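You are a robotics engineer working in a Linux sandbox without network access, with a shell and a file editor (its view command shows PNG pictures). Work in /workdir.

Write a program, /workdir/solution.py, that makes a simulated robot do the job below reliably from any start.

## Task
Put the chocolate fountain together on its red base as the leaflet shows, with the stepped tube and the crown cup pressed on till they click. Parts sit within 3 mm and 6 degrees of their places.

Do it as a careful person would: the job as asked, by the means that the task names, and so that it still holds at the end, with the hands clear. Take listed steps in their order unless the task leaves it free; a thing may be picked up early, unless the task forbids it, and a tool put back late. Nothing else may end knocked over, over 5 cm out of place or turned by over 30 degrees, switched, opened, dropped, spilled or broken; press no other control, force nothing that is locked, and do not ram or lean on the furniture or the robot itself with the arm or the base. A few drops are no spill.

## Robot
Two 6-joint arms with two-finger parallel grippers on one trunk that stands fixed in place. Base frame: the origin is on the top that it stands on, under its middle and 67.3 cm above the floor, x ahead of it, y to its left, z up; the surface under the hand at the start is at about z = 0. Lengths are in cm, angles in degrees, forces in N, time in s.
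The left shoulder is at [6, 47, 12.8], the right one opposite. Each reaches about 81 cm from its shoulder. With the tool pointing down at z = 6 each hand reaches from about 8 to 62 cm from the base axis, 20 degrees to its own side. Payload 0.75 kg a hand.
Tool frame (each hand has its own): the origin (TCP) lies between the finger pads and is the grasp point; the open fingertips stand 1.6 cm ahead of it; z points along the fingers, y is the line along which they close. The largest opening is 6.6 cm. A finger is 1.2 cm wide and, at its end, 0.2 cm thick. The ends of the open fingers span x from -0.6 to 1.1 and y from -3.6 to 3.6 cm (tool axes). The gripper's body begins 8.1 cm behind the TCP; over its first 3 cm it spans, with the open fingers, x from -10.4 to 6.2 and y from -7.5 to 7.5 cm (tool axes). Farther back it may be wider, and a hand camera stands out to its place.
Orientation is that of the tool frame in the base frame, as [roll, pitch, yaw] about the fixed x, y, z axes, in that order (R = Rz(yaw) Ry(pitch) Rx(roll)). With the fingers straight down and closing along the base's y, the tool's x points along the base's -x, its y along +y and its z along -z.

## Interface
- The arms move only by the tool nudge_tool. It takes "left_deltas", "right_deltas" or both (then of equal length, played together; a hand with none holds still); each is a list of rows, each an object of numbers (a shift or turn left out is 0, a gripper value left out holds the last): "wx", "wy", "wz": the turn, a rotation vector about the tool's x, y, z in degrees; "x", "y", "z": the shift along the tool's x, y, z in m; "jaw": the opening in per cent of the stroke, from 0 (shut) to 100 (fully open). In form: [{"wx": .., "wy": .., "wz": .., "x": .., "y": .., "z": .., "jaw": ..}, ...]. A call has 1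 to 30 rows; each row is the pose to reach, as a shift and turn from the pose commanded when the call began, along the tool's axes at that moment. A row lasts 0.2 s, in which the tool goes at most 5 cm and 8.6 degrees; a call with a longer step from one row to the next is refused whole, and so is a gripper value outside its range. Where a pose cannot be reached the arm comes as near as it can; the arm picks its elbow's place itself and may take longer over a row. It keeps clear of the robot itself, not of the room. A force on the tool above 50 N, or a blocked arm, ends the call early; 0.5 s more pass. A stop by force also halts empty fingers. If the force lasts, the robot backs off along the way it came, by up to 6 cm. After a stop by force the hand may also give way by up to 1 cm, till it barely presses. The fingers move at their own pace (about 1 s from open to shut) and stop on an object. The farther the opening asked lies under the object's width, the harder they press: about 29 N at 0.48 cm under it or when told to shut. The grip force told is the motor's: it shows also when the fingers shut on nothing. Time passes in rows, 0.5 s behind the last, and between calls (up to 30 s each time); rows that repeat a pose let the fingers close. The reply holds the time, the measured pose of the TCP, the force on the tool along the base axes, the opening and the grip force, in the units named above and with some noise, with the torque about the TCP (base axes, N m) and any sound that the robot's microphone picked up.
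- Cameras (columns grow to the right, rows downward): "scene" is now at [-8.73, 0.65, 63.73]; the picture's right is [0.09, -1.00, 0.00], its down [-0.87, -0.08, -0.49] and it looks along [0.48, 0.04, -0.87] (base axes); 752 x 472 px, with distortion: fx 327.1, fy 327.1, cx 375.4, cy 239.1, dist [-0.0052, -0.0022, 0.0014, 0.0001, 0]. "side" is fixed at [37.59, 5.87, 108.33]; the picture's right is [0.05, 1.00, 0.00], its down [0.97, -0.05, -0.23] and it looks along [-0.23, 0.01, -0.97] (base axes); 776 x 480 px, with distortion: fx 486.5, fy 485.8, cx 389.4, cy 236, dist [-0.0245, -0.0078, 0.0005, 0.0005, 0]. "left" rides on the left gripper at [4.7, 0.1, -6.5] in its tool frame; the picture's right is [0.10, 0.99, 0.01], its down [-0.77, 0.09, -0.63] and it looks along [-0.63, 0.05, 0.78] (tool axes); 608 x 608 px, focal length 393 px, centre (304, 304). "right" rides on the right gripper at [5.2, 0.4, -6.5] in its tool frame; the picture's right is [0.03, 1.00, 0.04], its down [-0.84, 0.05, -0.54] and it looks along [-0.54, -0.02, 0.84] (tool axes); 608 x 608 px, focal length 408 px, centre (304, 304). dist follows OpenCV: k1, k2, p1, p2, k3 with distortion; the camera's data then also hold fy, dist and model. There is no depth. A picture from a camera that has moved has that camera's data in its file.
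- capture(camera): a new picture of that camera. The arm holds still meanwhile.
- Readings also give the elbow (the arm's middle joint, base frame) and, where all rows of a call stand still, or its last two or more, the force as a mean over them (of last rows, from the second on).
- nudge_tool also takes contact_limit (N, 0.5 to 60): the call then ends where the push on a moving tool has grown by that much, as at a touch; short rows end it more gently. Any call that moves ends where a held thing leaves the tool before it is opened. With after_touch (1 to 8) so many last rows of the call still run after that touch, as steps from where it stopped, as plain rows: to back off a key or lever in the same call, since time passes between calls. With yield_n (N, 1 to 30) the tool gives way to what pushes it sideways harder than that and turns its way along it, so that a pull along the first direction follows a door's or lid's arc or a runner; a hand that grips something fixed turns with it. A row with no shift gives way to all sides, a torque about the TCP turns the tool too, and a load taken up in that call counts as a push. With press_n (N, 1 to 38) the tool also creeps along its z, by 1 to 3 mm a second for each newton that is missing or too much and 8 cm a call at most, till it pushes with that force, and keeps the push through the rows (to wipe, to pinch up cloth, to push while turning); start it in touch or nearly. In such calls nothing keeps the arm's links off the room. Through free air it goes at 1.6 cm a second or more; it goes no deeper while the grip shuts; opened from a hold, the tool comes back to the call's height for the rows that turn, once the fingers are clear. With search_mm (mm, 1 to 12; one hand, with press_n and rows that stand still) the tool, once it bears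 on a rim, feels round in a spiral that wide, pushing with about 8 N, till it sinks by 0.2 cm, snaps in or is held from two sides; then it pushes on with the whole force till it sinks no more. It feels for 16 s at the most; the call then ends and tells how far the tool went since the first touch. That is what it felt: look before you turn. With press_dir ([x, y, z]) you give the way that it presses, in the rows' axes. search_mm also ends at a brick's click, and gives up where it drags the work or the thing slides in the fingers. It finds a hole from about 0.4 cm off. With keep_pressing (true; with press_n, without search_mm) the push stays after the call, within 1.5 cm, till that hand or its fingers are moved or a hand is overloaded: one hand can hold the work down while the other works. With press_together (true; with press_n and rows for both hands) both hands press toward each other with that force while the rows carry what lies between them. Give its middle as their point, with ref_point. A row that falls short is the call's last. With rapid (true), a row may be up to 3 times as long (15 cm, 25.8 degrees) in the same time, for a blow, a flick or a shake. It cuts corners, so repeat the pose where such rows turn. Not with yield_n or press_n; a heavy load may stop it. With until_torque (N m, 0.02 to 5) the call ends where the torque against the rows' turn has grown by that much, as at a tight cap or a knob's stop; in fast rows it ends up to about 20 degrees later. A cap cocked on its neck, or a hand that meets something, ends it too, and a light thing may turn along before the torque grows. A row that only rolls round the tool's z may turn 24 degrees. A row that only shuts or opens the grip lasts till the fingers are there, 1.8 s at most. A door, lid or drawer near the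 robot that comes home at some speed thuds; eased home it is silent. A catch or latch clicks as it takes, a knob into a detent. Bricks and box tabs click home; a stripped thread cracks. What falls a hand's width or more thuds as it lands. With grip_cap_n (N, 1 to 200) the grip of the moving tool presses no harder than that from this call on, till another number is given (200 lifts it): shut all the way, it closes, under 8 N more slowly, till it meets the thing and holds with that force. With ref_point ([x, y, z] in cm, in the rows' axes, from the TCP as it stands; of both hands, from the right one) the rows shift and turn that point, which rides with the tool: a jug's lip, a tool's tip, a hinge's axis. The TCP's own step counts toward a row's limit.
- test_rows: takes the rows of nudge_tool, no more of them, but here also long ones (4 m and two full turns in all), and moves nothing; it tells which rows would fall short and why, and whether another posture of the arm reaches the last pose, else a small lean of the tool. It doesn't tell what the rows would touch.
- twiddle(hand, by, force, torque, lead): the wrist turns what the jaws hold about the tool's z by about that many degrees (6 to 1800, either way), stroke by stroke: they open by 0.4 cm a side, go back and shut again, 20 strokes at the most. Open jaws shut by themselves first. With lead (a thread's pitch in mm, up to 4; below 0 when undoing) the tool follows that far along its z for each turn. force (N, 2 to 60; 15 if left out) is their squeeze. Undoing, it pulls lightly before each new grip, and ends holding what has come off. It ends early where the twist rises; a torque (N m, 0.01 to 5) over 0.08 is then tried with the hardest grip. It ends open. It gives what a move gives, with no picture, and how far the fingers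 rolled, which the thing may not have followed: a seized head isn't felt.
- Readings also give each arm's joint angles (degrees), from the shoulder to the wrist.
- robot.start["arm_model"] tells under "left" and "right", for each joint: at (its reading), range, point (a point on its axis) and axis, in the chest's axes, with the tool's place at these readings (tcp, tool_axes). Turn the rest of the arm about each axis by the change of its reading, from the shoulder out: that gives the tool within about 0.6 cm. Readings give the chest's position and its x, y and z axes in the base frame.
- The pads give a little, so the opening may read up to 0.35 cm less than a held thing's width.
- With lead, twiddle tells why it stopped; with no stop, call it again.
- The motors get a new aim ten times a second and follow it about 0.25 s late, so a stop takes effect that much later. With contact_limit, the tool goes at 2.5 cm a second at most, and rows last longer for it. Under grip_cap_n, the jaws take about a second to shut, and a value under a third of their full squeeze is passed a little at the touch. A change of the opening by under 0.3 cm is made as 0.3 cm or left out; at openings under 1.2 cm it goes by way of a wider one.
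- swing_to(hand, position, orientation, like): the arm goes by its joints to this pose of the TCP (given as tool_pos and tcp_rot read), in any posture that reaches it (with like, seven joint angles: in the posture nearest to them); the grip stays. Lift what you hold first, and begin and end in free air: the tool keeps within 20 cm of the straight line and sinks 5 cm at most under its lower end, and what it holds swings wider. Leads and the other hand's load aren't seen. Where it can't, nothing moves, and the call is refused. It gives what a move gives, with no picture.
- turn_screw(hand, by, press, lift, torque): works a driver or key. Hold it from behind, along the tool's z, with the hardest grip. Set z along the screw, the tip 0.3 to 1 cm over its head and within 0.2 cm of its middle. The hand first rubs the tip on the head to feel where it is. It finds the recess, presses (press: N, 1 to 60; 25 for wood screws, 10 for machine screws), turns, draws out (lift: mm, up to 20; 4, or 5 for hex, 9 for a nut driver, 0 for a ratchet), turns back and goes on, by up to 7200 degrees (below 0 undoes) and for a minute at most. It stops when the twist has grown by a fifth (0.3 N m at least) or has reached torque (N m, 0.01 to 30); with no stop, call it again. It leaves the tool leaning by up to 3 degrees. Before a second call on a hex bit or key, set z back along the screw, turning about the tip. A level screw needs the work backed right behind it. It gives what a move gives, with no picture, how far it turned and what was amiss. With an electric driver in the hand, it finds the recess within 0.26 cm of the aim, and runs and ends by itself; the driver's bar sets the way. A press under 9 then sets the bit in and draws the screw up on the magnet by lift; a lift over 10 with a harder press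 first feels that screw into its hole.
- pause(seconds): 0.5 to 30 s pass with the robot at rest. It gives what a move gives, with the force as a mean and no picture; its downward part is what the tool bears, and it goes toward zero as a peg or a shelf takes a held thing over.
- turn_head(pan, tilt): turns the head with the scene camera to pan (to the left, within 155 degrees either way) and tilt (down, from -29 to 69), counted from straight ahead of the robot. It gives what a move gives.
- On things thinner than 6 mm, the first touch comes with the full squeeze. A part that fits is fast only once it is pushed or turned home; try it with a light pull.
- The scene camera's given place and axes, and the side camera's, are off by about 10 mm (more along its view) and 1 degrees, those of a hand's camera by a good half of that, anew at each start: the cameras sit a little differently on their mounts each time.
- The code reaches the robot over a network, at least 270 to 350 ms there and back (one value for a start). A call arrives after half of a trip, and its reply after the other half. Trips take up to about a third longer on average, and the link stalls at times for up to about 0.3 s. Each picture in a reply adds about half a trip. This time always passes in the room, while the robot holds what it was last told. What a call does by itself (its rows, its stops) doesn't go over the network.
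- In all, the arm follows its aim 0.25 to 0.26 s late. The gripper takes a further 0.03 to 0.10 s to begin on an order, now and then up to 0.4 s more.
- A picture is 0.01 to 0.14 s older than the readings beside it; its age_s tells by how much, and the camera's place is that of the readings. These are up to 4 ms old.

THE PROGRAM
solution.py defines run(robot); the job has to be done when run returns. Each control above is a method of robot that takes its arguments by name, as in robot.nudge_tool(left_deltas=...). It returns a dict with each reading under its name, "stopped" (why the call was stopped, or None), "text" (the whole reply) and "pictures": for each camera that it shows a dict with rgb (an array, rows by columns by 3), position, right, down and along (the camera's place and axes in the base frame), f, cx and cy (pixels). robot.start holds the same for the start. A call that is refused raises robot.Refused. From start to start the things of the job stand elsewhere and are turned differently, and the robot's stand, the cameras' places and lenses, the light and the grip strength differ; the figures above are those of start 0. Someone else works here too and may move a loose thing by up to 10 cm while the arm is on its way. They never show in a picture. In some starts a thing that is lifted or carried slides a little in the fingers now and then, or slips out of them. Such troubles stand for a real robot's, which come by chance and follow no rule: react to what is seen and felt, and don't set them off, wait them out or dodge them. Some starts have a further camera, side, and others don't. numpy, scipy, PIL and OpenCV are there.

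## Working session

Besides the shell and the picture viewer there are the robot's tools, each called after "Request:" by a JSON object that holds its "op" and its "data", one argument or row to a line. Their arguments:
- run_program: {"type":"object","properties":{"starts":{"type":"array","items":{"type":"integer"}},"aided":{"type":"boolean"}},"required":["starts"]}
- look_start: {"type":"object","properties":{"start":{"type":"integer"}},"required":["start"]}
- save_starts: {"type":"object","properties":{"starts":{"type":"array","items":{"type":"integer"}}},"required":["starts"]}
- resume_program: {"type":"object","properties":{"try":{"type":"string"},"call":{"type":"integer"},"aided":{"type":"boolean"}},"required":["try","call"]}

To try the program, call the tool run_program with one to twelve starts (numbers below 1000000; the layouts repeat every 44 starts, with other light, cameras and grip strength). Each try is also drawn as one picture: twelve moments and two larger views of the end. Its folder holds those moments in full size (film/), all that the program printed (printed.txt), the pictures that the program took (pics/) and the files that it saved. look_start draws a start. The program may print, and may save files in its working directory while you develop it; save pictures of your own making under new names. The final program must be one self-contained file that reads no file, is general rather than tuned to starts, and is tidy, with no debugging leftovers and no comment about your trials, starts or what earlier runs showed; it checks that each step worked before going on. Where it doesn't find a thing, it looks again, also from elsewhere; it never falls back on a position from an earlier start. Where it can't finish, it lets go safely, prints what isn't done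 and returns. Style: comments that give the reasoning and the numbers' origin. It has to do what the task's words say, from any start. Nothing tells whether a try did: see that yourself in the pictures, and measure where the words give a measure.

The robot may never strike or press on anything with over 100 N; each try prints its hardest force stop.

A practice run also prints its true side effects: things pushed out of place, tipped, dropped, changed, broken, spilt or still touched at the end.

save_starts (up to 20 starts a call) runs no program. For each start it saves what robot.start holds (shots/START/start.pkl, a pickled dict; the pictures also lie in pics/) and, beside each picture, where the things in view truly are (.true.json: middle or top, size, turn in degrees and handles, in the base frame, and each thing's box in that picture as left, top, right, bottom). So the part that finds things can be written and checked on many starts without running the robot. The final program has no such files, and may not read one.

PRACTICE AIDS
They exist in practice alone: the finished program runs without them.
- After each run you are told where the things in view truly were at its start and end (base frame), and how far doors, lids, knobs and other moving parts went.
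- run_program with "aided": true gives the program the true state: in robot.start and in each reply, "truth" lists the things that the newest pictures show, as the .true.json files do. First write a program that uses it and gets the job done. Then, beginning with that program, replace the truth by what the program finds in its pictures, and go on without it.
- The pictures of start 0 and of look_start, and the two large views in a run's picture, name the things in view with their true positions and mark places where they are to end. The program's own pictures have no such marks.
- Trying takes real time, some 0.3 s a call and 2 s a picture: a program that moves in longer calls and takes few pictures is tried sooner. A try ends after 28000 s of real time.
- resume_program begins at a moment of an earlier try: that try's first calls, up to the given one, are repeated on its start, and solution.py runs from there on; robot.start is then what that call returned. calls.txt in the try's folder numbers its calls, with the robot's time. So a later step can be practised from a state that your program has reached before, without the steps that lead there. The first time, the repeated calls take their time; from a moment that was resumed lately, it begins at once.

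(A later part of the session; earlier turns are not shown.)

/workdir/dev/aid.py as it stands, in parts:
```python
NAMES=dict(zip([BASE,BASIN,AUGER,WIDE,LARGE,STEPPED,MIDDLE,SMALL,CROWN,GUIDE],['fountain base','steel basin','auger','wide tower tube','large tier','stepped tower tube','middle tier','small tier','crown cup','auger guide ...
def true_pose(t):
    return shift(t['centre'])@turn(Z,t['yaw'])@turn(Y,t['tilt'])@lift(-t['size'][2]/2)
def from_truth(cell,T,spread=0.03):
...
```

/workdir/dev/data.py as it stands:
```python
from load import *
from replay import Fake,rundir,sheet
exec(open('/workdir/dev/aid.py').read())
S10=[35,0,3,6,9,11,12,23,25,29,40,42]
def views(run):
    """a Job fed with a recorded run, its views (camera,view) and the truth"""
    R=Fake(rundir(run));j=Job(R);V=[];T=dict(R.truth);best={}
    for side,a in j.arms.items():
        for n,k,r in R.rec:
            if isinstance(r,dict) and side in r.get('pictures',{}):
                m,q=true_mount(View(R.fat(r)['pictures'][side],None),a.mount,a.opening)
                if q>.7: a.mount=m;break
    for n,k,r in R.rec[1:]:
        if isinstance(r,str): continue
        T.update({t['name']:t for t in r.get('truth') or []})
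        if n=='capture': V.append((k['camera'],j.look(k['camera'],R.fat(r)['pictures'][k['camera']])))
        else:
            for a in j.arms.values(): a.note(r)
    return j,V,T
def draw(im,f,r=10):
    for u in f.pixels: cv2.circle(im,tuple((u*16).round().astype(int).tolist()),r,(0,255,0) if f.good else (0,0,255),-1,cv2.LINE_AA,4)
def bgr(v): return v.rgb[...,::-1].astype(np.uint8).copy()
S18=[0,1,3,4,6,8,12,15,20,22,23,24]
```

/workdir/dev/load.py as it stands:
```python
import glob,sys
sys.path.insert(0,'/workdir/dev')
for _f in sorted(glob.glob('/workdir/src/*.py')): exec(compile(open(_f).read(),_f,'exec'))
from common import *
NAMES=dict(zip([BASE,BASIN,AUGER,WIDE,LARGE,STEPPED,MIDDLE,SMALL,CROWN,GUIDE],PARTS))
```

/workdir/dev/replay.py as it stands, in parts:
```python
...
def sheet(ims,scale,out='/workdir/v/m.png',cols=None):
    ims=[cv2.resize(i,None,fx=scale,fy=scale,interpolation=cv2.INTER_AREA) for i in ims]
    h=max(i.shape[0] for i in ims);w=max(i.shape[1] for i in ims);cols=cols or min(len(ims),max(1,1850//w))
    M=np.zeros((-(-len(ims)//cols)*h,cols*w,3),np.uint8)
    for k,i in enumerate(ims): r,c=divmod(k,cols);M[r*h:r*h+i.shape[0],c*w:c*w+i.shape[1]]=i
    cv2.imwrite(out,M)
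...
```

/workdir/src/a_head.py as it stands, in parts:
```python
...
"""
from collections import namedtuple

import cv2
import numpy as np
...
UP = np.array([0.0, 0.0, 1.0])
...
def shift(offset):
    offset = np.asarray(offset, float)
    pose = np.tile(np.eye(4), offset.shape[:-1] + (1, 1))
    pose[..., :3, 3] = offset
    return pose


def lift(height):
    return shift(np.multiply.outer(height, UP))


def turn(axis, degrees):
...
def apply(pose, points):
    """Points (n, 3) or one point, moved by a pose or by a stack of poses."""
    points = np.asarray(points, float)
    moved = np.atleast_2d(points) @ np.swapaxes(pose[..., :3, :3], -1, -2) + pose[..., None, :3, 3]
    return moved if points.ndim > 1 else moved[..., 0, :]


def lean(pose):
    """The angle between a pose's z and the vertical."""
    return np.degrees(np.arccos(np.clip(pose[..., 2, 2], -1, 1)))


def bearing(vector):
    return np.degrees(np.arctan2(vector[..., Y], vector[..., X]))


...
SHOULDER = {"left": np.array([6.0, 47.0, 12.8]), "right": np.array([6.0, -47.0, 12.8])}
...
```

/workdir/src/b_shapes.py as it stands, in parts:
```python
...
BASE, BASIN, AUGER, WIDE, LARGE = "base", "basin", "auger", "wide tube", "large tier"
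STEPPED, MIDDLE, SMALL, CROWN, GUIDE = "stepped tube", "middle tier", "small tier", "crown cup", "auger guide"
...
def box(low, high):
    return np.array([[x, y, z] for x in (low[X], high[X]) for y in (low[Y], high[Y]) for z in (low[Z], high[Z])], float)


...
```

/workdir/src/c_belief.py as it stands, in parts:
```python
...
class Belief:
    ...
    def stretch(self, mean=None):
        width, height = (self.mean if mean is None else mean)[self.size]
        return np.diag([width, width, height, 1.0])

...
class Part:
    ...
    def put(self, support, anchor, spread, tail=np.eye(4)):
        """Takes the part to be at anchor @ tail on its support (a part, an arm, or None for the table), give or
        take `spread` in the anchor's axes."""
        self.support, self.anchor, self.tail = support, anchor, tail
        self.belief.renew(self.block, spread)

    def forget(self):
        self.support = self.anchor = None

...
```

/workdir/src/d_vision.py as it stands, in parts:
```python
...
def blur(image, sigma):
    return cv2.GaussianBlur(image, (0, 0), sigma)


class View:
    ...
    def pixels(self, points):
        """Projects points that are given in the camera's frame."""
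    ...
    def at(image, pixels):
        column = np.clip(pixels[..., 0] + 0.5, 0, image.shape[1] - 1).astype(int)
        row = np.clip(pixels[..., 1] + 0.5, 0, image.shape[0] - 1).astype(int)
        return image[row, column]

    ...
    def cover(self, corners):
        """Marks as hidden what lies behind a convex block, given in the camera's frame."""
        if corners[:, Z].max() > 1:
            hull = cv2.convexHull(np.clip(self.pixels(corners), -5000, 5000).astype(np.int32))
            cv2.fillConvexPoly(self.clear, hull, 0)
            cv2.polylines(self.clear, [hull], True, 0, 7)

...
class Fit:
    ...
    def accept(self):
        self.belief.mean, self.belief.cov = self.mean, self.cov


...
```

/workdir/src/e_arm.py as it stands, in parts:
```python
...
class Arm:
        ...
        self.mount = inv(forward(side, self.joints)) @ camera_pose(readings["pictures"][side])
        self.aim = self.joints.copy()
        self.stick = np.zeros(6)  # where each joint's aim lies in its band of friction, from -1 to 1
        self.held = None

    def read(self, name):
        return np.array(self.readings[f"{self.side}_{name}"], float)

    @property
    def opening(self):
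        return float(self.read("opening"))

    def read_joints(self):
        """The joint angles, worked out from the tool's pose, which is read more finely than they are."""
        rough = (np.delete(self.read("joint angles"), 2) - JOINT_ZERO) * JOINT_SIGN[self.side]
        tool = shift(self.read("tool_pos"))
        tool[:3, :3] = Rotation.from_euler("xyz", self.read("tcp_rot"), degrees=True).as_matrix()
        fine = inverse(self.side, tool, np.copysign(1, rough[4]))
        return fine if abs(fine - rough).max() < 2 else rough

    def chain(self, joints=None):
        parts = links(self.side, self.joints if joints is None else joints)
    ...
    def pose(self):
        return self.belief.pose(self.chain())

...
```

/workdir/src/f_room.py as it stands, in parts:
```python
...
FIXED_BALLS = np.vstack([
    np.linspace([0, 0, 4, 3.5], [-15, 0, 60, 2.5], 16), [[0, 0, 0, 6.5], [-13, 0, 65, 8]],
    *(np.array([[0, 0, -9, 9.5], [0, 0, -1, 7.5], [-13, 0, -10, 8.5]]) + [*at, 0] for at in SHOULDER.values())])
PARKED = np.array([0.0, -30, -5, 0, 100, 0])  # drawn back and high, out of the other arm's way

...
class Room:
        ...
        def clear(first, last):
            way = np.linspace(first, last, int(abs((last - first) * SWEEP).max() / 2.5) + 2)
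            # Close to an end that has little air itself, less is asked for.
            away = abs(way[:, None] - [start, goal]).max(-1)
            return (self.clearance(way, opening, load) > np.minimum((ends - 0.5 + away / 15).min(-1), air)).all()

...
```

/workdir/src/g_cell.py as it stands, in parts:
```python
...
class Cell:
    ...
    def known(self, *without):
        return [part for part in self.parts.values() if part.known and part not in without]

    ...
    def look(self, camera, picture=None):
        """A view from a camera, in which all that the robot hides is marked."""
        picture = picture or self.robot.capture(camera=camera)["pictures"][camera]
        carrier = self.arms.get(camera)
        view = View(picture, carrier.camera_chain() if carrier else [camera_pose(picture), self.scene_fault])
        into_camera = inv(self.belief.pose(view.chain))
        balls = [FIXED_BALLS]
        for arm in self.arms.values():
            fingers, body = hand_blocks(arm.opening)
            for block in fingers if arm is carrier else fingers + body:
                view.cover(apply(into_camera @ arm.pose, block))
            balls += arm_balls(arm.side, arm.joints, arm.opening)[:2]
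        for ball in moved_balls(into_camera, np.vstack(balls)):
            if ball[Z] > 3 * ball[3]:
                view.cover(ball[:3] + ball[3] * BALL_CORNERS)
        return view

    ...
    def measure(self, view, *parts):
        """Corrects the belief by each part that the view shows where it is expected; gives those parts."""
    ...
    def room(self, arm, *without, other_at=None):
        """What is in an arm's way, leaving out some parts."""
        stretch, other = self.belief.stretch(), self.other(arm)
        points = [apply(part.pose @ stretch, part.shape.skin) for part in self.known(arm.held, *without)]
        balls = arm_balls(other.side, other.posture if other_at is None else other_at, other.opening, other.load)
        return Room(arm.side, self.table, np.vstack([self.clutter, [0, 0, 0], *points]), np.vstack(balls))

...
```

View /workdir/v/m.png

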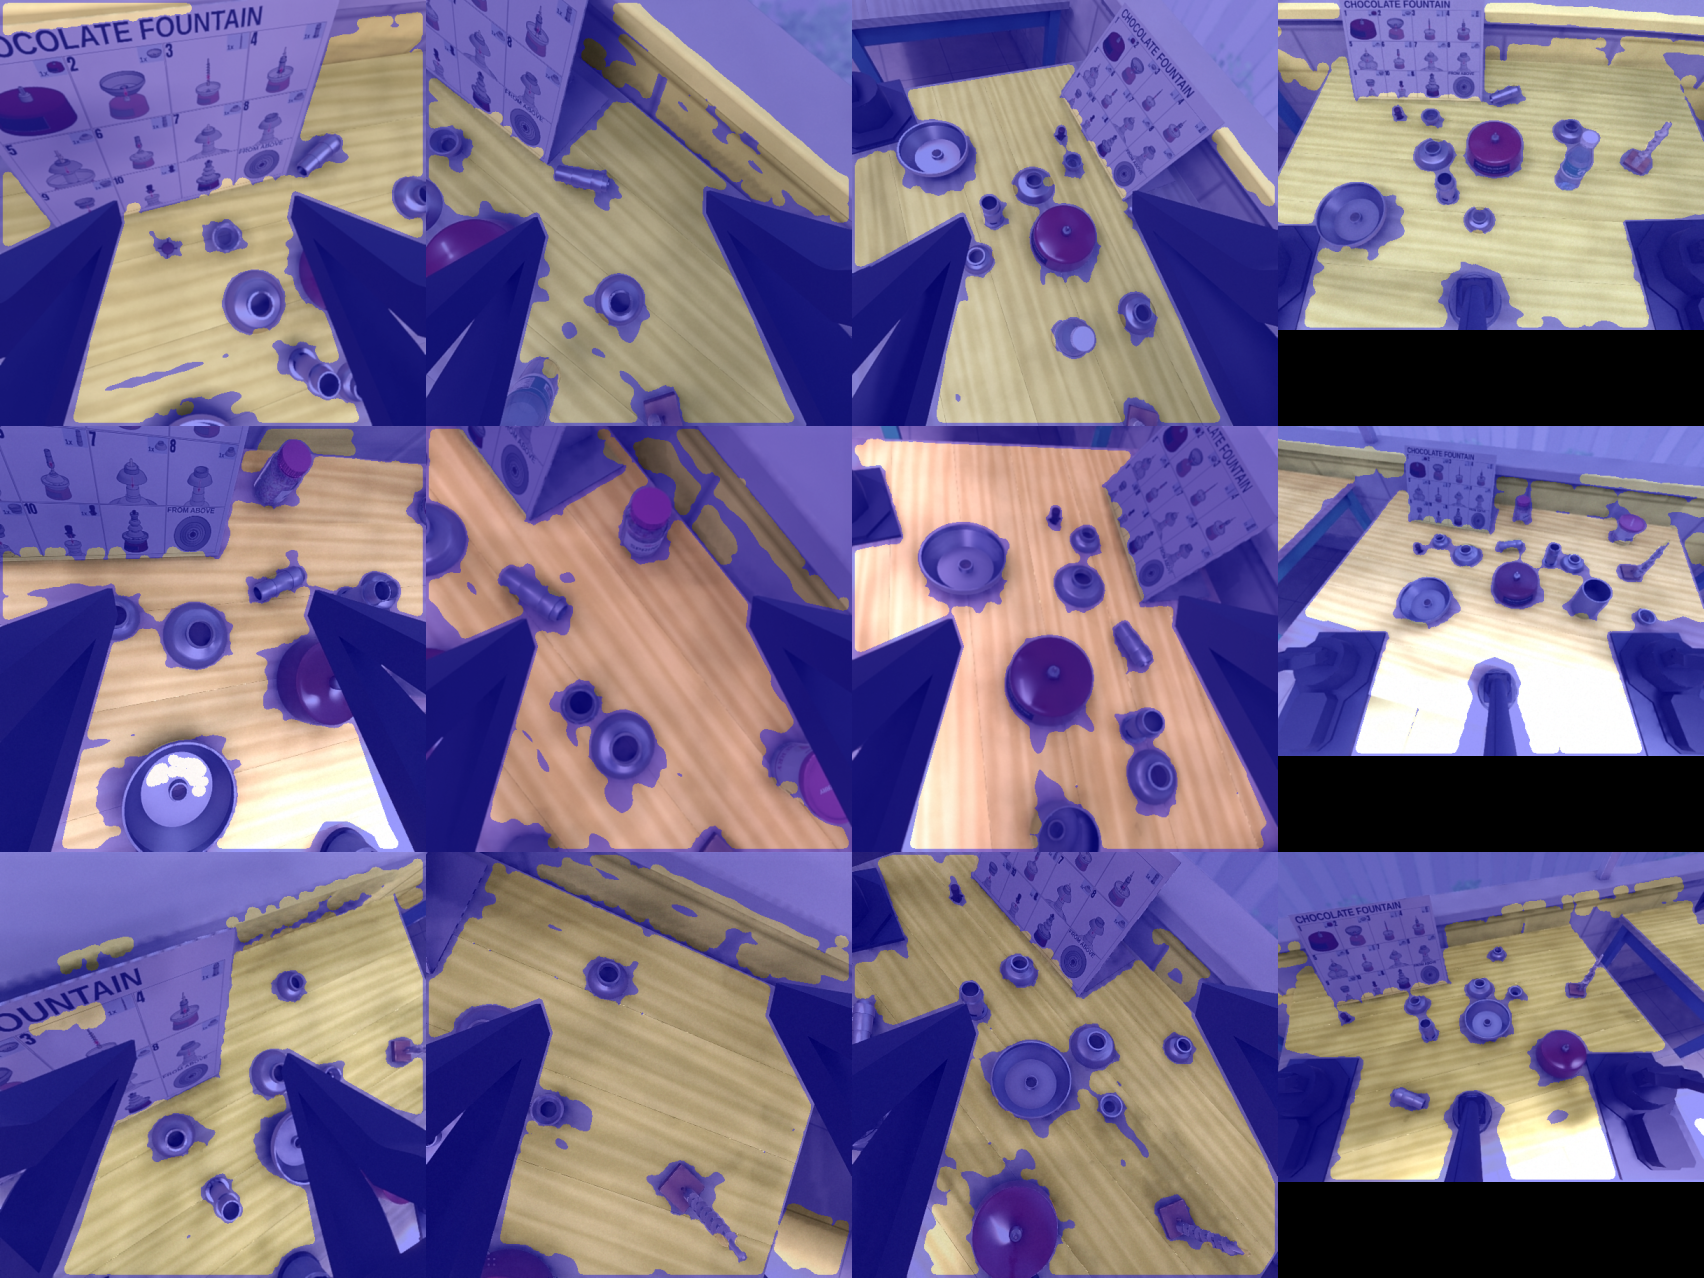

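```bash
cd /workdir && cat > src/h_survey.py <<'E'
# ------------------------------------------------------------------------------------------------ survey

# Cubes of 1 cm over all that the arms reach, up to the height of the tallest thing there, the leaflet.
CUBES = np.moveaxis(np.mgrid[-25:86, -72:76, 0.5:26], 0, -1).astype(np.float32)
# Postures from which a hand's camera looks down from about 50 cm: far out, then drawn in. The waist counts inward.
LOOKOUTS = np.array([[waist, 8, -30, 0, 72, 165] for waist in (-5, 30, 65)]
                    + [[waist, -22, -15, 0, 72, 165] for waist in (95, 60, 25, -10)], float)
BLOCK = 1.4  # height of the drying peg's block, on which the auger may stand


def disc(radius):
    return cv2.getStructuringElement(cv2.MORPH_ELLIPSE, (2 * radius + 1,) * 2)


def bare_wood(view, camera):
    """The pixels that show the bare table, or None if the view has too little of it. The wood has one tint, and
    streaks that all run one way; things have edges across them, or another tint, or no streaks."""
    rows, columns = np.indices(view.clear.shape)
    flat = (np.dstack([columns, rows]) - view.centre) / view.focal
    rays = np.dstack([flat, np.ones(rows.shape)]) @ camera[:3, :3].T
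    spots = camera[:2, 3] + rays[..., :2] * camera[Z, 3] / np.maximum(-rays[..., 2:], 1e-3)
    glare = view.rgb.max(2) > 248
    # The wood is learnt from the stretch between the arms, which is mostly bare.
    sample = (abs(spots - [30, 0]) < [22, 50]).all(2) & (view.clear > 0) & ~glare & (rows % 5 + columns % 5 == 0)
    if sample.sum() < 150:
        return None
    smooth = np.log(blur(view.rgb, 1.3) + 25)
    dx, dy = (cv2.Sobel(smooth, -1, *order) / 8 for order in ((1, 0), (0, 1)))

    def change(heading, where=...):
        way = turn(Z, heading)[:3, Y] @ camera[:3, :3]
        way = way[:2] - way[Z] * flat[where]
        return abs(dx[where] * way[..., :1] + dy[where] * way[..., 1:]).max(-1) / norm(way, axis=-1)

    few = sample.nonzero()
    grain = min(range(-20, 21), key=lambda heading: np.minimum(change(heading, few), 0.02).mean())
    along, across = change(grain), change(grain + 90)
    tint = blur(smooth - smooth.mean(2, keepdims=True), 1.5)
    odd = norm(tint - np.median(tint[few], 0), axis=2)
    plain = ((along < 0.008 + 3 * np.median(along[few])) & (across < 0.03 + 3 * np.median(across[few]))
             & (glare | (odd < 0.06 + 1.5 * np.median(odd[few]))))
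    plain = cv2.morphologyEx(np.uint8(plain), cv2.MORPH_CLOSE, disc(1)) & view.clear
    inner = np.float32(cv2.erode(plain, disc(2)))
    usual = np.average((across - along)[few], weights=inner[few] + 1e-9)
    streaked = blur(np.minimum(across - along, 2 * usual) * inner, 7) > 0.25 * usual * blur(inner, 7)
    wood = cv2.morphologyEx(plain & (streaked | glare), cv2.MORPH_OPEN, disc(7))
    patches = ndimage.label(wood)[0]
    wood &= np.bincount(patches.ravel())[patches] > 2500
    return ndimage.binary_dilation(wood, iterations=6, mask=plain)  # shadows round things drown the streaks


def rests(part):
    """The poses in which a part can rest on a plane at height 0, with its middle over the origin."""
    skin = apply(part.belief.stretch(), part.shape.skin)
    middle = skin[:, Z].mean()
    tipped = turn(Y, np.arange(181.0)) @ lift(-middle)
    height = -apply(tipped, skin)[..., Z].min(1)
    for tilt in np.flatnonzero(height == ndimage.minimum_filter1d(height, 15, mode="mirror")):
        for heading in range(0, 360, 15) if tilt % 180 else [0]:
            yield lift(height[tilt]) @ turn(Z, heading) @ tipped[tilt]
    if part.name == AUGER:
        yield lift(BLOCK * part.belief.stretch()[Z, Z])


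class Survey:
    """Pictures of the table from many sides, and what they tell together: which cubes are filled, and by what."""

    def __init__(self, cell):
        self.cell, self.belief, self.views, self.filled = cell, cell.belief, {}, None

    def add(self, view):
        wood = bare_wood(view, self.belief.pose(view.chain))
        if wood is not None:
            self.views[view] = wood

    def votes(self, points):
        """For each view: the camera's place over the table, and at which points it sees wood and a thing."""
        for view, wood in self.views.items():
            camera = lift(-self.cell.table) @ self.belief.pose(view.chain)
            seen = view.at(view.clear + wood, view.pixels(apply(np.float32(inv(camera)), points)))
            yield camera[:3, 3], seen == 2, seen == 1

    def count(self):
        """For each cube, the share of the views that see a thing there."""
        wood, things = sum(np.float32(vote[1:]) for vote in self.votes(CUBES))
        self.filled = things / (wood + things + 0.3)

    def candidates(self, part, count):
        """The resting poses in which a part best fills the filled cubes while those round it are empty."""
        places = np.argwhere(self.filled[..., 1] > 0.4)
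        for other in self.cell.known(part):
            skin = apply(other.pose @ self.belief.stretch(), other.shape.skin)
            places = places[cKDTree(skin[:, :2]).query(CUBES[(*places.T, 0)][:, :2])[0] > 0.9]
        around = np.mgrid[-14:15, -14:15, :26].reshape(3, -1).T
        filled, dice, rated = np.pad(self.filled, ((0, 14), (0, 14), (0, 0))), np.random.default_rng(0), []
        for rest in rests(part):
            skin = cKDTree(apply(rest @ self.belief.stretch(), part.shape.skin))
            away = skin.query(around + 0.5 * UP, distance_upper_bound=3.5)[0]
            score = 0
            for sign, zone in ((1, away < 0.6), (-1, (away > 2) & (away < 3.5))):
                x, y, z = dice.permutation(around[zone])[:300].T
                score = score + sign * filled[places[:, :1] + x, places[:, 1:] + y, z].mean(1)
            rated += [(score[i], CUBES[(*places[i], 0)] * [1, 1, 0], rest) for i in np.argsort(-score)[:60]]
        chosen = []
        for score, place, rest in sorted(rated, key=lambda entry: -entry[0]):
            if len(chosen) < count and all(norm(place - there) > 4 or rest[:3, Z] @ other[:3, Z] < 0.5
                                           or abs(rest[Z, 3] - other[Z, 3]) > 0.5 for _, there, other in chosen):
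                chosen.append((score, place, rest))
        return chosen

    def match(self, part, place, rest, count):
        """Puts a part at a place and fits it to the nearest views that show it; gives the mean match."""
        lying = 1 < lean(rest) < 179
        spread = [0.6, 0.6, 0.05 + 0.1 * (part.name == AUGER), 0.005, 0.005, 0.15 * lying]
        anchor = shift(place + UP * apply(rest, UP * part.height / 2)) @ turn(Z, bearing(rest[:3, Z]))
        if part.name == AUGER:
            spread[3 if lying else 5] = 0.4
        part.put(None, anchor, spread, inv(anchor) @ shift(place) @ rest)
        scores = []
        for view in sorted(self.views, key=lambda view: norm(self.belief.pose(view.chain)[:3, 3] - place)):
            fit = self.cell.fit(view, part) if len(scores) < count else None
            if fit and fit.score is not None:
                scores.append(fit.score)
                if fit.score > 0.3:
                    fit.accept()
        return sum(scores) / (len(scores) + 0.2)

    def find(self, part):
        """Looks for a part; True if it was found."""
        part.forget()
        before, tried = (self.belief.mean, self.belief.cov), []
        for filling, place, rest in self.candidates(part, 8):
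            for spin in range(0, 360, 60) if part.name == AUGER else [0]:
                self.belief.mean, self.belief.cov = map(np.copy, before)
                tried.append((self.match(part, place, rest @ turn(Z, spin), 4), filling, place, rest @ turn(Z, spin)))
        self.belief.mean, self.belief.cov = before
        part.forget()
        self.tried = tried = sorted(tried, key=lambda entry: -entry[0] - 0.5 * entry[1])
        return bool(tried) and self.match(part, *tried[0][2:], len(self.views)) > 0.3


E
cat > dev/t7.py <<'E'
from data import *
import time
for s in map(int,sys.argv[1:]):
    j,V,T=views(f'18.{s}');S=Survey(j);t0=time.time()
    for c,v in V[14:17]: S.add(v)
    S.count()
    for k,n in enumerate([BASE,BASIN,LARGE,MIDDLE,SMALL,WIDE,STEPPED,CROWN,AUGER,GUIDE]):
        p=j.parts[n];t1=time.time()
        if k==2:
            for c,v in V[:14]: j.measure(v,*j.known())
            for c,v in V[:14]: S.add(v)
        if k in(2,5): S.count()
        ok=S.find(p);tp=true_pose(T[NAMES[n]])
        good=lambda e: norm((shift(e[2])@e[3])[:2,3]-tp[:2,3])<3 and e[3][:3,2]@tp[:3,2]>.8
        wrong=next((e for e in S.tried if not good(e)),None)
        print(s,f'{n:13}',ok,(p.pose-tp)[:3,3].round(1),'ax %.0f'%lean(inv(tp)@p.pose),'best %.2f %.2f'%S.tried[0][:2],good(S.tried[0]),'wrong %.2f %.2f'%wrong[:2],wrong[2][:2],round(lean(wrong[3])),'rank',sum(f>S.tried[0][1] for f in {e[1] for e in S.tried}),'%.0fs'%(time.time()-t1),'yaw %.0f'%bearing((inv(tp)@p.pose)[:3,0]) if n==AUGER else '')
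    print('total',time.time()-t0,j.belief.mean[j.belief.size])
    pickle.dump((j.belief.mean,j.belief.cov,{n:(p.anchor,p.tail) for n,p in j.parts.items()}),open(f'/tmp/sv{s}.pkl','wb'))
E
export OMP_NUM_THREADS=1 OPENBLAS_NUM_THREADS=1; python3 dev/t7.py 23 > /tmp/a.txt 2>&1 & python3 dev/t7.py 4 > /tmp/b.txt 2>&1; wait; cat /tmp/a.txt /tmp/b.txt
```

```text
23 base          True [-0.2  0.6  0.3] ax 0 best 0.78 0.50 True wrong 0.49 0.52 [34. -5.] 152 rank 1 2s 
23 basin         True [-0.5  0.1  0.2] ax 0 best 0.71 0.33 True wrong 0.47 0.37 [19. 30.] 180 rank 1 0s 
23 large tier    True [0.1 0.  0.1] ax 0 best 0.75 0.56 True wrong 0.29 0.55 [ 44. -27.] 0 rank 0 3s 
23 middle tier   True [ 0.1  0.1 -0.1] ax 0 best 0.75 0.63 True wrong 0.32 0.54 [ 58. -11.] 127 rank 0 1s 
23 small tier    True [ 26.6 -26.1  -0.1] ax 0 best 0.70 0.64 False wrong 0.70 0.64 [ 44. -28.] 0 rank 6 1s 
23 wide tube     True [ 0.   0.2 -0.2] ax 0 best 0.55 0.68 True wrong 0.28 0.58 [18. -1.] 0 rank 0 1s 
23 stepped tube  True [-35.1  20.7  -2.3] ax 93 best 0.49 0.68 False wrong 0.49 0.68 [25.  7.] 0 rank 0 1s 
23 crown cup     True [-31.5 -13.2   2.5] ax 180 best 0.41 0.69 False wrong 0.41 0.69 [18. -1.] 180 rank 6 1s 
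23 auger         False [-15.7   5.8  -0.3] ax 90 best 0.12 0.52 False wrong 0.12 0.52 [  9. -37.] 90 rank 2 5s yaw -52
23 auger guide   True [ 0.   0.1 -0.2] ax 0 best 0.60 0.76 True wrong 0.37 0.80 [51. 22.] 180 rank 3 1s 
total 16.772991180419922 [0.913 0.909]
4 base          True [-6.4  0.2  9.6] ax 152 best 0.87 0.49 False wrong 0.87 0.49 [29. -7.] 152 rank 1 2s 
4 basin         True [-1.4 -1.8  1. ] ax 0 best 0.40 0.39 True wrong 0.33 0.42 [27. 25.] 180 rank 1 0s 
4 large tier    True [-4.5 -2.2  3.6] ax 179 best 0.36 0.43 False wrong 0.36 0.43 [45. 11.] 180 rank 1 3s 
4 middle tier   False [-35.8  73.9   3.5] ax 125 best 0.27 0.52 False wrong 0.27 0.52 [11. 44.] 125 rank 0 1s 
4 small tier    False [-59.8 -59.8   3. ] ax 118 best 0.23 0.50 False wrong 0.23 0.50 [ -2. -36.] 118 rank 1 1s 
4 wide tube     True [-33.5  63.9   2.4] ax 92 best 0.37 0.47 False wrong 0.37 0.47 [14. 48.] 92 rank 5 1s 
4 stepped tube  False [-68.2  49.6  -0.2] ax 10 best 0.23 0.47 False wrong 0.23 0.47 [-15.  44.] 93 rank 5 1s 
4 crown cup     True [-23.6  88.    1.7] ax 73 best 0.31 0.50 False wrong 0.31 0.50 [-2. 39.] 73 rank 5 1s 
4 auger         False [-25.   98.6  -0.3] ax 90 best 0.20 0.57 False wrong 0.20 0.57 [14. 55.] 90 rank 0 3s yaw 46
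4 auger guide   False [-67.9 -75.3   4.3] ax 180 best 0.28 0.52 False wrong 0.28 0.52 [-15. -44.] 180 rank 4 1s 
total 14.329082489013672 [0.909 1.013]
```

```bash
cd /workdir && cat > dev/t8.py <<'E'
from data import *
ims=[]
for s in map(int,sys.argv[1:]):
    j,V,T=views(f'18.{s}');S=Survey(j);from_truth(j,T,.3)
    for c,v in V[:17]: j.measure(v,*j.known())
    for c,v in V[:17]: S.add(v)
    S.count()
    w,t=sum(np.float32(v[1:]) for v in S.votes(CUBES))
    for m in (S.filled[...,0],S.filled[...,5],S.filled[...,14],(w+t)[...,0]/12):
        im=cv2.cvtColor(cv2.resize(np.uint8(np.clip(m,0,1)*255)[::-1,::-1],None,fx=3,fy=3,interpolation=0),8)
        for x in range(-20,81,10):
            for y in range(-70,71,10): cv2.circle(im,((75-y)*3+1,(85-x)*3+1),1,(0,0,255) if x and y else (0,255,0),-1)
        ims.append(im)
sheet(ims,1,cols=4)
E
python3 dev/t8.py 23 4 12
```

```text
(no output)
```

View /workdir/v/m.png

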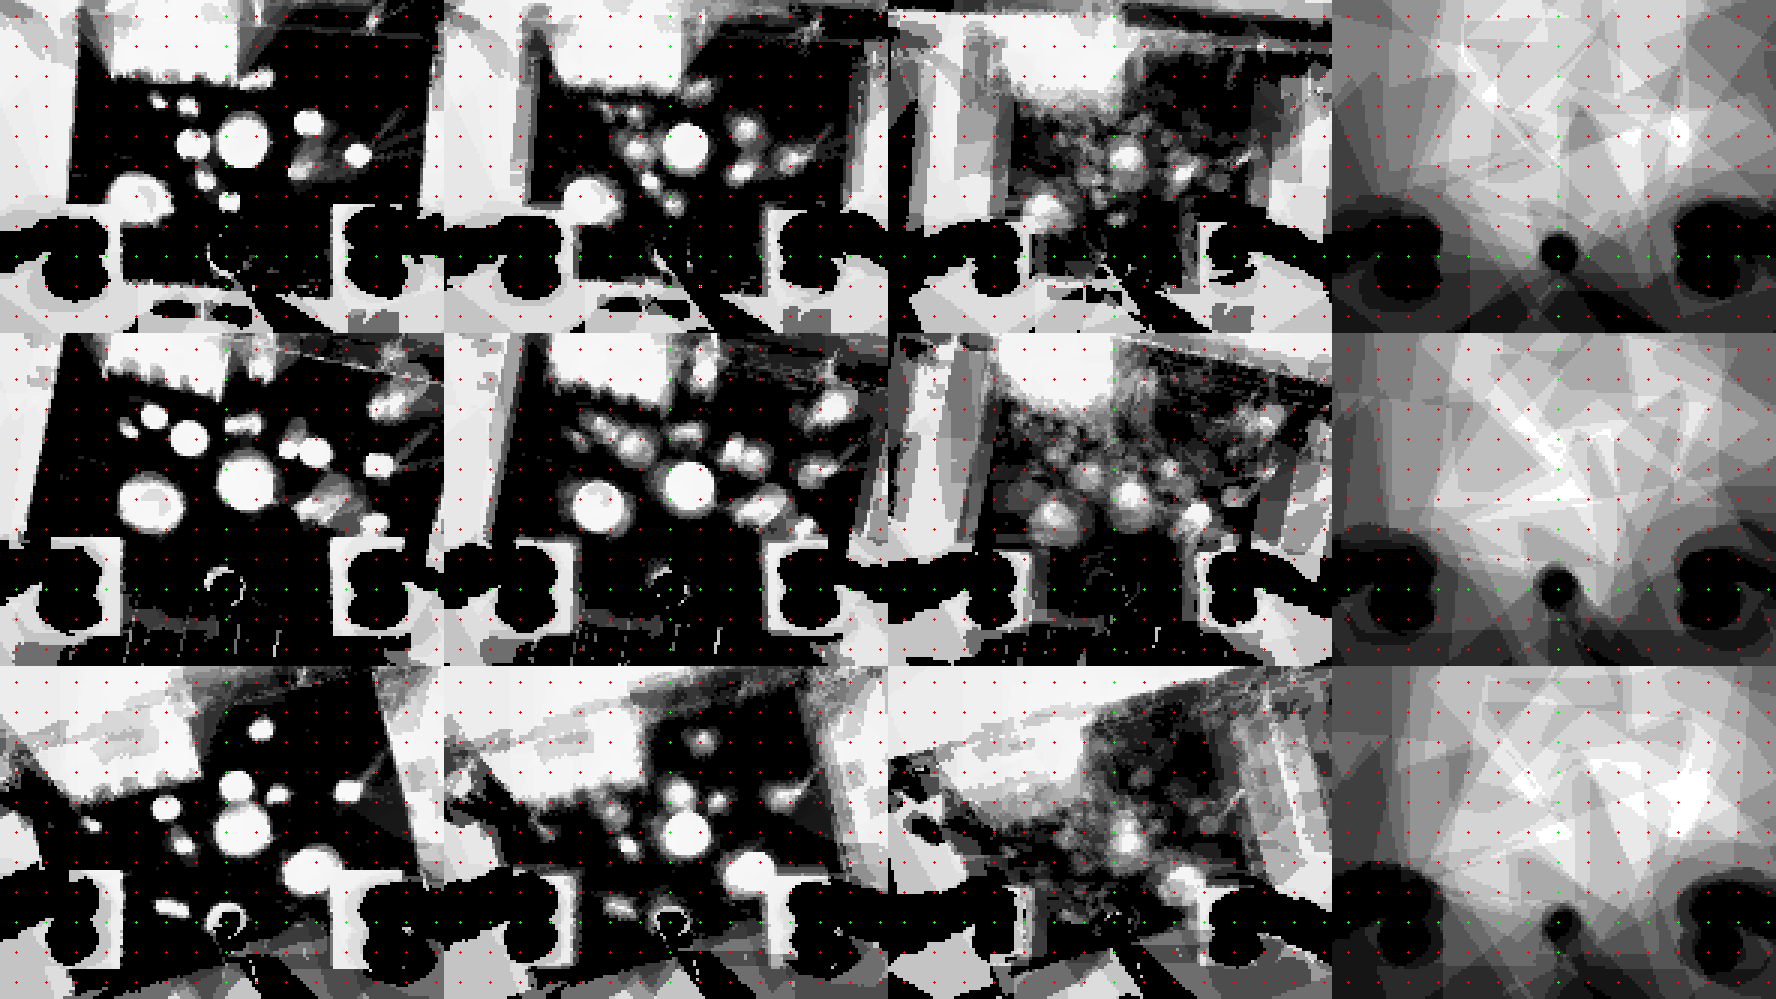

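```bash
cd /workdir && python3 - <<'E'
import re
def sub(f,a,b):
    s=open(f).read();assert s.count(a)==1,(f,a,s.count(a));open(f,'w').write(s.replace(a,b))
open('dev/ed.py','w').write('''def sub(f,a,b):
    import glob
    f=glob.glob(f'/workdir/src/{f}_*.py')[0] if len(f)==1 else f
    s=open(f).read();assert s.count(a)==1,(f,a,s.count(a));open(f,'w').write(s.replace(a,b))
def between(f,a,b,new):
    import glob
    f=glob.glob(f'/workdir/src/{f}_*.py')[0] if len(f)==1 else f
    s=open(f).read();assert s.count(a)==1,(f,a,s.count(a));i=s.index(a);k=s.index(b,i) if b else len(s);open(f,'w').write(s[:i]+new+s[k:])
''')
import sys;sys.path.insert(0,'dev')
from ed import *
sub('f','PARKED = np.array','PLATES = [box([-15.5, y - 12.5, 0], [17.5, y + 12.5, 1.5]) for _, y, _ in SHOULDER.values()]  # the arms\' feet\nPARKED = np.array')
sub('g',"""        balls = [FIXED_BALLS]
""","""        for plate in PLATES:
            view.cover(apply(into_camera, plate))
        balls = [FIXED_BALLS]
""")
sub('h','"""The pixels that show the bare table, or None if the view has too little of it. The wood has one tint, and\n    streaks that all run one way; things have edges across them, or another tint, or no streaks."""',
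 '"""The pixels that show the bare table and the heading of its grain; None if the view has too little of it. The\n    wood has one tint, and streaks that all run one way; things have edges across them, another tint or no streaks."""')
sub('h','range(-20, 21)','range(-30, 31)')
sub('h','    return ndimage.binary_dilation(wood, iterations=6, mask=plain)  #','    return ndimage.binary_dilation(wood, iterations=6, mask=plain), grain  #')
sub('h','''    skin = apply(part.belief.stretch(), part.shape.skin)
    middle = skin[:, Z].mean()
    tipped = turn(Y, np.arange(181.0)) @ lift(-middle)
''','''    skin = apply(part.belief.stretch(), part.shape.skin)
    tipped = turn(Y, np.arange(1.0 if part.name in (BASE, BASIN) else 181.0)) @ lift(-skin[:, Z].mean())
''')
between('h','    def __init__(self, cell):','        around = np.mgrid','''    def __init__(self, cell):
        self.cell, self.belief = cell, cell.belief
        self.views, self.grains, self.filled, self.on_table = {}, [], None, None

    def add(self, view):
        wood = bare_wood(view, self.belief.pose(view.chain))
        if wood:
            self.views[view] = wood[0]
            self.grains.append(wood[1])

    def count(self):
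        """Works out for each cube what share of the views see an unknown thing there, and where the table ends."""
        votes = np.zeros((2, *CUBES.shape[:3]))
        for view, wood in self.views.items():
            into_camera = inv(self.belief.pose(view.chain))
            unexplained = copy(view)
            unexplained.clear = view.clear.copy()
            for part in self.cell.known():
                unexplained.cover(apply(into_camera, part.skin))
            pixels = view.pixels(apply(into_camera @ lift(self.cell.table), CUBES))
            seen = view.at(np.where(wood, 2, unexplained.clear), pixels)
            votes += [seen == 1, seen == 2]
        self.filled = votes[0] / (votes.sum(0) + 0.3)
        # The table's sides run across its grain. Between the arms' feet and the leaflet both are in plain sight.
        plan = CUBES[:, :, 0]
        patches = ndimage.label((votes[1, ..., 0] > 2 * votes[0, ..., 0]) & (plan[..., X] < 40))[0]
        top = patches == np.bincount(patches[patches > 0]).argmax()
        depth, width, _ = np.moveaxis(apply(turn(Z, -np.median(self.grains)), plan), -1, 0)
        right, left = np.percentile(width[top & (plan[..., X] > 18)], [1, 99])
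        self.on_table = (width > right) & (width < left) & (depth > np.percentile(depth[top], 2))

    def clutter(self):
        """Points on the things that are no known parts. They stand on the table, so a column of cubes counts
        only as far up as it is filled on the whole."""
        heights = np.pad(np.cumsum(self.filled - 0.6, 2), ((0, 0), (0, 0), (1, 0))).argmax(2) * self.on_table
        solid = CUBES[..., Z] < ndimage.grey_opening(heights, 2)[..., None]
        return CUBES[solid & ~ndimage.binary_erosion(solid)] + self.cell.table * UP

    def candidates(self, part, count):
        """The resting poses in which a part best fills the filled cubes while those round it are empty."""
        places = np.argwhere((self.filled[..., 1] > 0.4) & self.on_table)
''')
sub('c','''    @property
    def radius(self):''','''    @property
    def skin(self):
        return apply(self.pose @ self.belief.stretch(), self.shape.skin)

    @property
    def radius(self):''')
sub('g','''        stretch, other = self.belief.stretch(), self.other(arm)
        points = [apply(part.pose @ stretch, part.shape.skin) for part in self.known(arm.held, *without)]
''','''        other = self.other(arm)
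        points = [part.skin for part in self.known(arm.held, *without)]
''')
sub('a','from collections import namedtuple\n','from collections import namedtuple\nfrom copy import copy\n')
sub('dev/t7.py','''    S.count()
''','')
sub('dev/t7.py','if k in(2,5): S.count()','S.count()')
sub('dev/t7.py',"        print(s,f'","        if not good(S.tried[0]) or not ok or S.tried[0][0]+S.tried[0][1]/2-wrong[0]-wrong[1]/2<.15 or n==AUGER: print(s,f'")
sub('dev/t7.py',"if not good(e)),None)","if not good(e)),(0,0,np.zeros(3),np.eye(4)))")
sub('dev/t7.py',"    print('total'","""    S.count();C=S.clutter();H=np.zeros(CUBES.shape[:2]);np.maximum.at(H,(C[:,0].astype(int)+25,C[:,1].astype(int)+72),C[:,2]+1)
    im=cv2.applyColorMap(np.uint8(H/27*255),cv2.COLORMAP_JET);im[H==0]=0;im[~S.on_table]=60;im=cv2.resize(im[::-1,::-1],None,fx=3,fy=3,interpolation=0)
    px=lambda p:np.int32([(75-p[...,1])*3+1,(85-p[...,0])*3+1]).T
    for n,t in T.items():
        c=apply(shift(t['centre'])@turn(Z,t['yaw']),np.array([[1,1,0],[1,-1,0],[-1,-1,0],[-1,1,0]])*t['size']/2)
        cv2.polylines(im,[px(c).copy()],True,(0,160,0) if n in NAMES.values() else (255,255,255))
        if n not in NAMES.values(): cv2.putText(im,'%.0f'%t['size'][2],tuple(px(c[2]).tolist()),0,.4,(255,255,255))
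    cv2.putText(im,str(s),(3,320),0,.6,(0,255,255),2);cv2.imwrite(f'/tmp/h{s}.png',im)
    print(s,'total'""")
E
cat > dev/par.sh <<'E'
#!/bin/bash
# par.sh script args...: splits args over two processes
export OMP_NUM_THREADS=1 OPENBLAS_NUM_THREADS=1
s=$1;shift;n=$(( ($#+1)/2 ))
python3 $s "${@:1:$n}" > /tmp/a.txt 2>&1 & python3 $s "${@:$((n+1))}" > /tmp/b.txt 2>&1; wait; cat /tmp/a.txt /tmp/b.txt
E
chmod +x dev/par.sh; dev/par.sh dev/t7.py 0 1 3 4 6 8 12 15 20 22 23 24
```

```text
0 base          True [-0.4 -0.1  0.4] ax 0 best 0.78 0.51 True wrong 0.79 0.25 [18.  0.] 0 rank 0 0s 
0 basin         True [-0.9  0.2  0.3] ax 0 best 0.70 0.38 True wrong 0.69 0.28 [43.  0.] 0 rank 0 0s 
0 auger         True [-0.2  0.   0. ] ax 0 best 0.56 0.44 True wrong 0.16 0.48 [22. 20.] 0 rank 3 4s yaw -4
0 auger guide   True [ 0.2 -0.1 -0.1] ax 0 best 0.61 0.71 True wrong 0.48 0.73 [21. 37.] 180 rank 2 1s 
0 total 16.88431429862976 [0.924 0.953]
1 base          True [2.1 0.  0.2] ax 0 best 0.78 0.43 False wrong 0.78 0.43 [27.  3.] 0 rank 0 0s 
1 basin         True [ 1.8  1.  -0.2] ax 0 best 0.63 0.42 True wrong 0.61 0.24 [22. 30.] 0 rank 0 0s 
1 auger         True [-16.5  -0.4  -0.3] ax 90 best 0.36 0.39 False wrong 0.36 0.39 [ 17. -48.] 90 rank 6 4s yaw 90
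1 auger guide   True [-0.2  0.2  0. ] ax 0 best 0.57 0.72 True wrong 0.46 0.77 [30. 33.] 180 rank 3 1s 
1 total 15.191861152648926 [0.883 0.911]
3 middle tier   False [28.   8.3 -0. ] ax 1 best 0.30 0.62 False wrong 0.30 0.62 [ 46. -27.] 0 rank 0 1s 
3 small tier    False [-25.9  23.7   2.9] ax 121 best 0.28 0.69 False wrong 0.28 0.69 [21. -6.] 121 rank 1 1s 
3 wide tube     False [ -1.  -13.4   2.4] ax 93 best 0.18 0.72 False wrong 0.18 0.72 [ 24. -19.] 93 rank 0 1s 
3 stepped tube  False [ -0.  -15.9  -0.1] ax 122 best 0.24 0.59 False wrong 0.24 0.59 [ 31. -29.] 93 rank 2 1s 
3 auger         False [-13.4  69.4  -0.3] ax 90 best 0.17 0.52 False wrong 0.17 0.52 [16. 47.] 90 rank 0 4s yaw 170
3 total 15.568727254867554 [0.924 0.879]
4 crown cup     True [ 0.8 -0.1  2.9] ax 180 best 0.39 0.62 False wrong 0.39 0.62 [ 22. -49.] 180 rank 2 1s 
4 auger         True [ 0.5  0.1 -0. ] ax 0 best 0.42 0.47 True wrong 0.09 0.50 [ 6. 35.] 90 rank 3 4s yaw -126
4 auger guide   True [ 0.2 -0.   0.3] ax 0 best 0.65 0.80 True wrong 0.56 0.78 [52. 32.] 180 rank 0 1s 
4 total 14.560893535614014 [1.    0.948]
6 base          True [ 1.9 -1.6  0.1] ax 0 best 0.79 0.47 True wrong 0.78 0.26 [ 52. -10.] 0 rank 0 0s 
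6 basin         True [ 2.5  0.9 -0.3] ax 0 best 0.67 0.39 False wrong 0.67 0.39 [27. 35.] 0 rank 0 0s 
6 large tier    False [ 1.5 -0.7 -2.3] ax 0 best 0.44 0.49 True wrong 0.23 0.46 [ 46. -35.] 180 rank 1 3s 
6 middle tier   True [ 4.8 -3.4 -1.6] ax 0 best 0.35 0.62 False wrong 0.35 0.62 [ 46. -35.] 0 rank 0 1s 
6 small tier    False [ 2.4 -0.2 -1.5] ax 0 best 0.37 0.51 False wrong 0.37 0.51 [39. 13.] 0 rank 3 1s 
6 wide tube     False [ 3.5 -3.  -1.7] ax 0 best 0.18 0.44 False wrong 0.18 0.44 [ 32. -23.] 0 rank 5 1s 
6 stepped tube  False [20.9 -7.8 -1.4] ax 40 best 0.24 0.44 False wrong 0.24 0.44 [ 36. -39.] 93 rank 2 1s 
6 crown cup     False [ 1.7  0.3 -1.5] ax 0 best 0.44 0.46 False wrong 0.44 0.46 [41. 29.] 0 rank 7 1s 
6 auger         True [-31.7  37.1  -1.4] ax 0 best 0.33 0.42 False wrong 0.33 0.42 [-1.  2.] 0 rank 6 3s yaw 31
6 auger guide   False [-33.8  11.6  -0.7] ax 87 best 0.29 0.56 False wrong 0.29 0.56 [ 13. -36.] 87 rank 1 1s 
6 total 14.906935453414917 [0.916 1.015]
8 stepped tube  False [-0.6  0.1  0.1] ax 0 best 0.24 0.62 True wrong 0.20 0.62 [31.  7.] 93 rank 1 1s 
8 crown cup     False [ -1.6 -60.6   1.8] ax 72 best 0.25 0.58 False wrong 0.25 0.58 [ 50. -28.] 72 rank 3 1s 
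8 auger         False [-46.9  25.3  -1.2] ax 0 best 0.18 0.35 False wrong 0.18 0.35 [ 3. -3.] 0 rank 5 4s yaw -142
8 auger guide   True [-0.9  0.1  0. ] ax 0 best 0.53 0.67 True wrong 0.46 0.71 [25. 44.] 180 rank 5 1s 
8 total 15.130925416946411 [0.892 0.908]
12 base          True [0.9 0.6 0.6] ax 1 best 0.69 0.39 True wrong 0.69 0.25 [ 15. -24.] 0 rank 0 0s 
12 middle tier   True [ 0.6 -0.2  0.1] ax 0 best 0.68 0.63 True wrong 0.60 0.58 [  6. -35.] 127 rank 1 1s 
12 stepped tube  False [ 0.5 -0.1  0. ] ax 0 best 0.32 0.70 True wrong 0.22 0.68 [ 5. 18.] 93 rank 0 1s 
12 auger         False [-42.1  77.6  -0.4] ax 90 best 0.21 0.56 False wrong 0.21 0.56 [10. 36.] 90 rank 7 3s yaw -174
12 auger guide   True [ 0.4 -0.2  0. ] ax 0 best 0.55 0.76 True wrong 0.51 0.80 [32. 44.] 180 rank 2 1s 
12 total 15.160179615020752 [0.884 0.894]
15 basin         True [-0.9 -0.3 -0.1] ax 0 best 0.69 0.38 True wrong 0.69 0.29 [36. 33.] 0 rank 0 0s 
15 stepped tube  True [-0.6 -0.2 -0. ] ax 0 best 0.43 0.60 True wrong 0.36 0.50 [1. 3.] 180 rank 0 1s 
15 auger         True [-0.7 -0.3  0.2] ax 0 best 0.44 0.43 True wrong 0.10 0.43 [84. 45.] 90 rank 5 4s yaw -19
15 auger guide   True [-0.5 -0.2  0.1] ax 0 best 0.53 0.79 True wrong 0.44 0.80 [46. -3.] 180 rank 1 1s 
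15 total 15.529297113418579 [0.922 0.974]
20 basin         True [-1.4 -0.3  0.8] ax 0 best 0.71 0.45 True wrong 0.70 0.25 [27. 26.] 0 rank 0 0s 
20 stepped tube  True [-0.6  0.1 -0.1] ax 0 best 0.43 0.71 True wrong 0.34 0.68 [  9. -21.] 93 rank 0 1s 
20 auger         False [-45.4   0.8  -0.5] ax 90 best 0.15 0.56 False wrong 0.15 0.56 [-15. -49.] 90 rank 2 3s yaw 164
20 auger guide   True [-0.8  0.2 -0.3] ax 0 best 0.51 0.72 True wrong 0.47 0.77 [52. 21.] 180 rank 5 1s 
20 total 13.789180755615234 [0.942 0.903]
22 base          True [-0.2 -0.6  0.9] ax 0 best 0.71 0.45 True wrong 0.71 0.25 [30. -2.] 0 rank 0 0s 
22 stepped tube  False [ -1.6 -21.9   7.2] ax 87 best 0.29 0.51 False wrong 0.29 0.51 [ 37. -39.] 180 rank 7 1s 
22 crown cup     False [ 19.  -48.    1.7] ax 70 best 0.26 0.60 False wrong 0.26 0.60 [ 40. -14.] 70 rank 0 1s 
22 auger         True [ 0.3  0.3 -0.5] ax 0 best 0.40 0.51 True wrong 0.25 0.55 [-4. -4.] 0 rank 6 4s yaw -107
22 auger guide   True [-0.2  0.3  0. ] ax 0 best 0.59 0.69 True wrong 0.56 0.71 [21. 41.] 180 rank 4 1s 
22 total 14.924864530563354 [0.937 0.897]
23 basin         True [-0.5 -0.2  0.3] ax 0 best 0.70 0.35 True wrong 0.70 0.23 [22. 28.] 0 rank 0 0s 
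23 stepped tube  True [ 0.1  0.1 -0. ] ax 0 best 0.38 0.63 True wrong 0.31 0.53 [ 28. -24.] 180 rank 0 1s 
23 auger         True [ 0.1  0.2 -0.1] ax 0 best 0.37 0.43 True wrong 0.18 0.48 [ 28. -24.] 0 rank 4 4s yaw -45
23 total 14.961369037628174 [0.912 0.909]
24 base          True [ 1.2 -0.3 -0.2] ax 0 best 0.78 0.47 True wrong 0.77 0.28 [52. -5.] 0 rank 0 0s 
24 basin         True [ 0.4  0.2 -0.1] ax 0 best 0.68 0.47 True wrong 0.68 0.33 [ 7. 27.] 0 rank 0 0s 
24 stepped tube  False [ 0.  -0.1  0. ] ax 0 best 0.25 0.70 True wrong 0.24 0.58 [31. 37.] 180 rank 1 1s 
24 auger         False [-28.2  -4.5  -0.4] ax 90 best 0.30 0.42 False wrong 0.30 0.42 [ 16. -43.] 90 rank 7 4s yaw 46
24 auger guide   False [ 30.5 -69.1   0.7] ax 87 best 0.29 0.59 False wrong 0.29 0.59 [ 43. -35.] 87 rank 3 1s 
24 total 15.459549188613892 [0.858 0.959]
```

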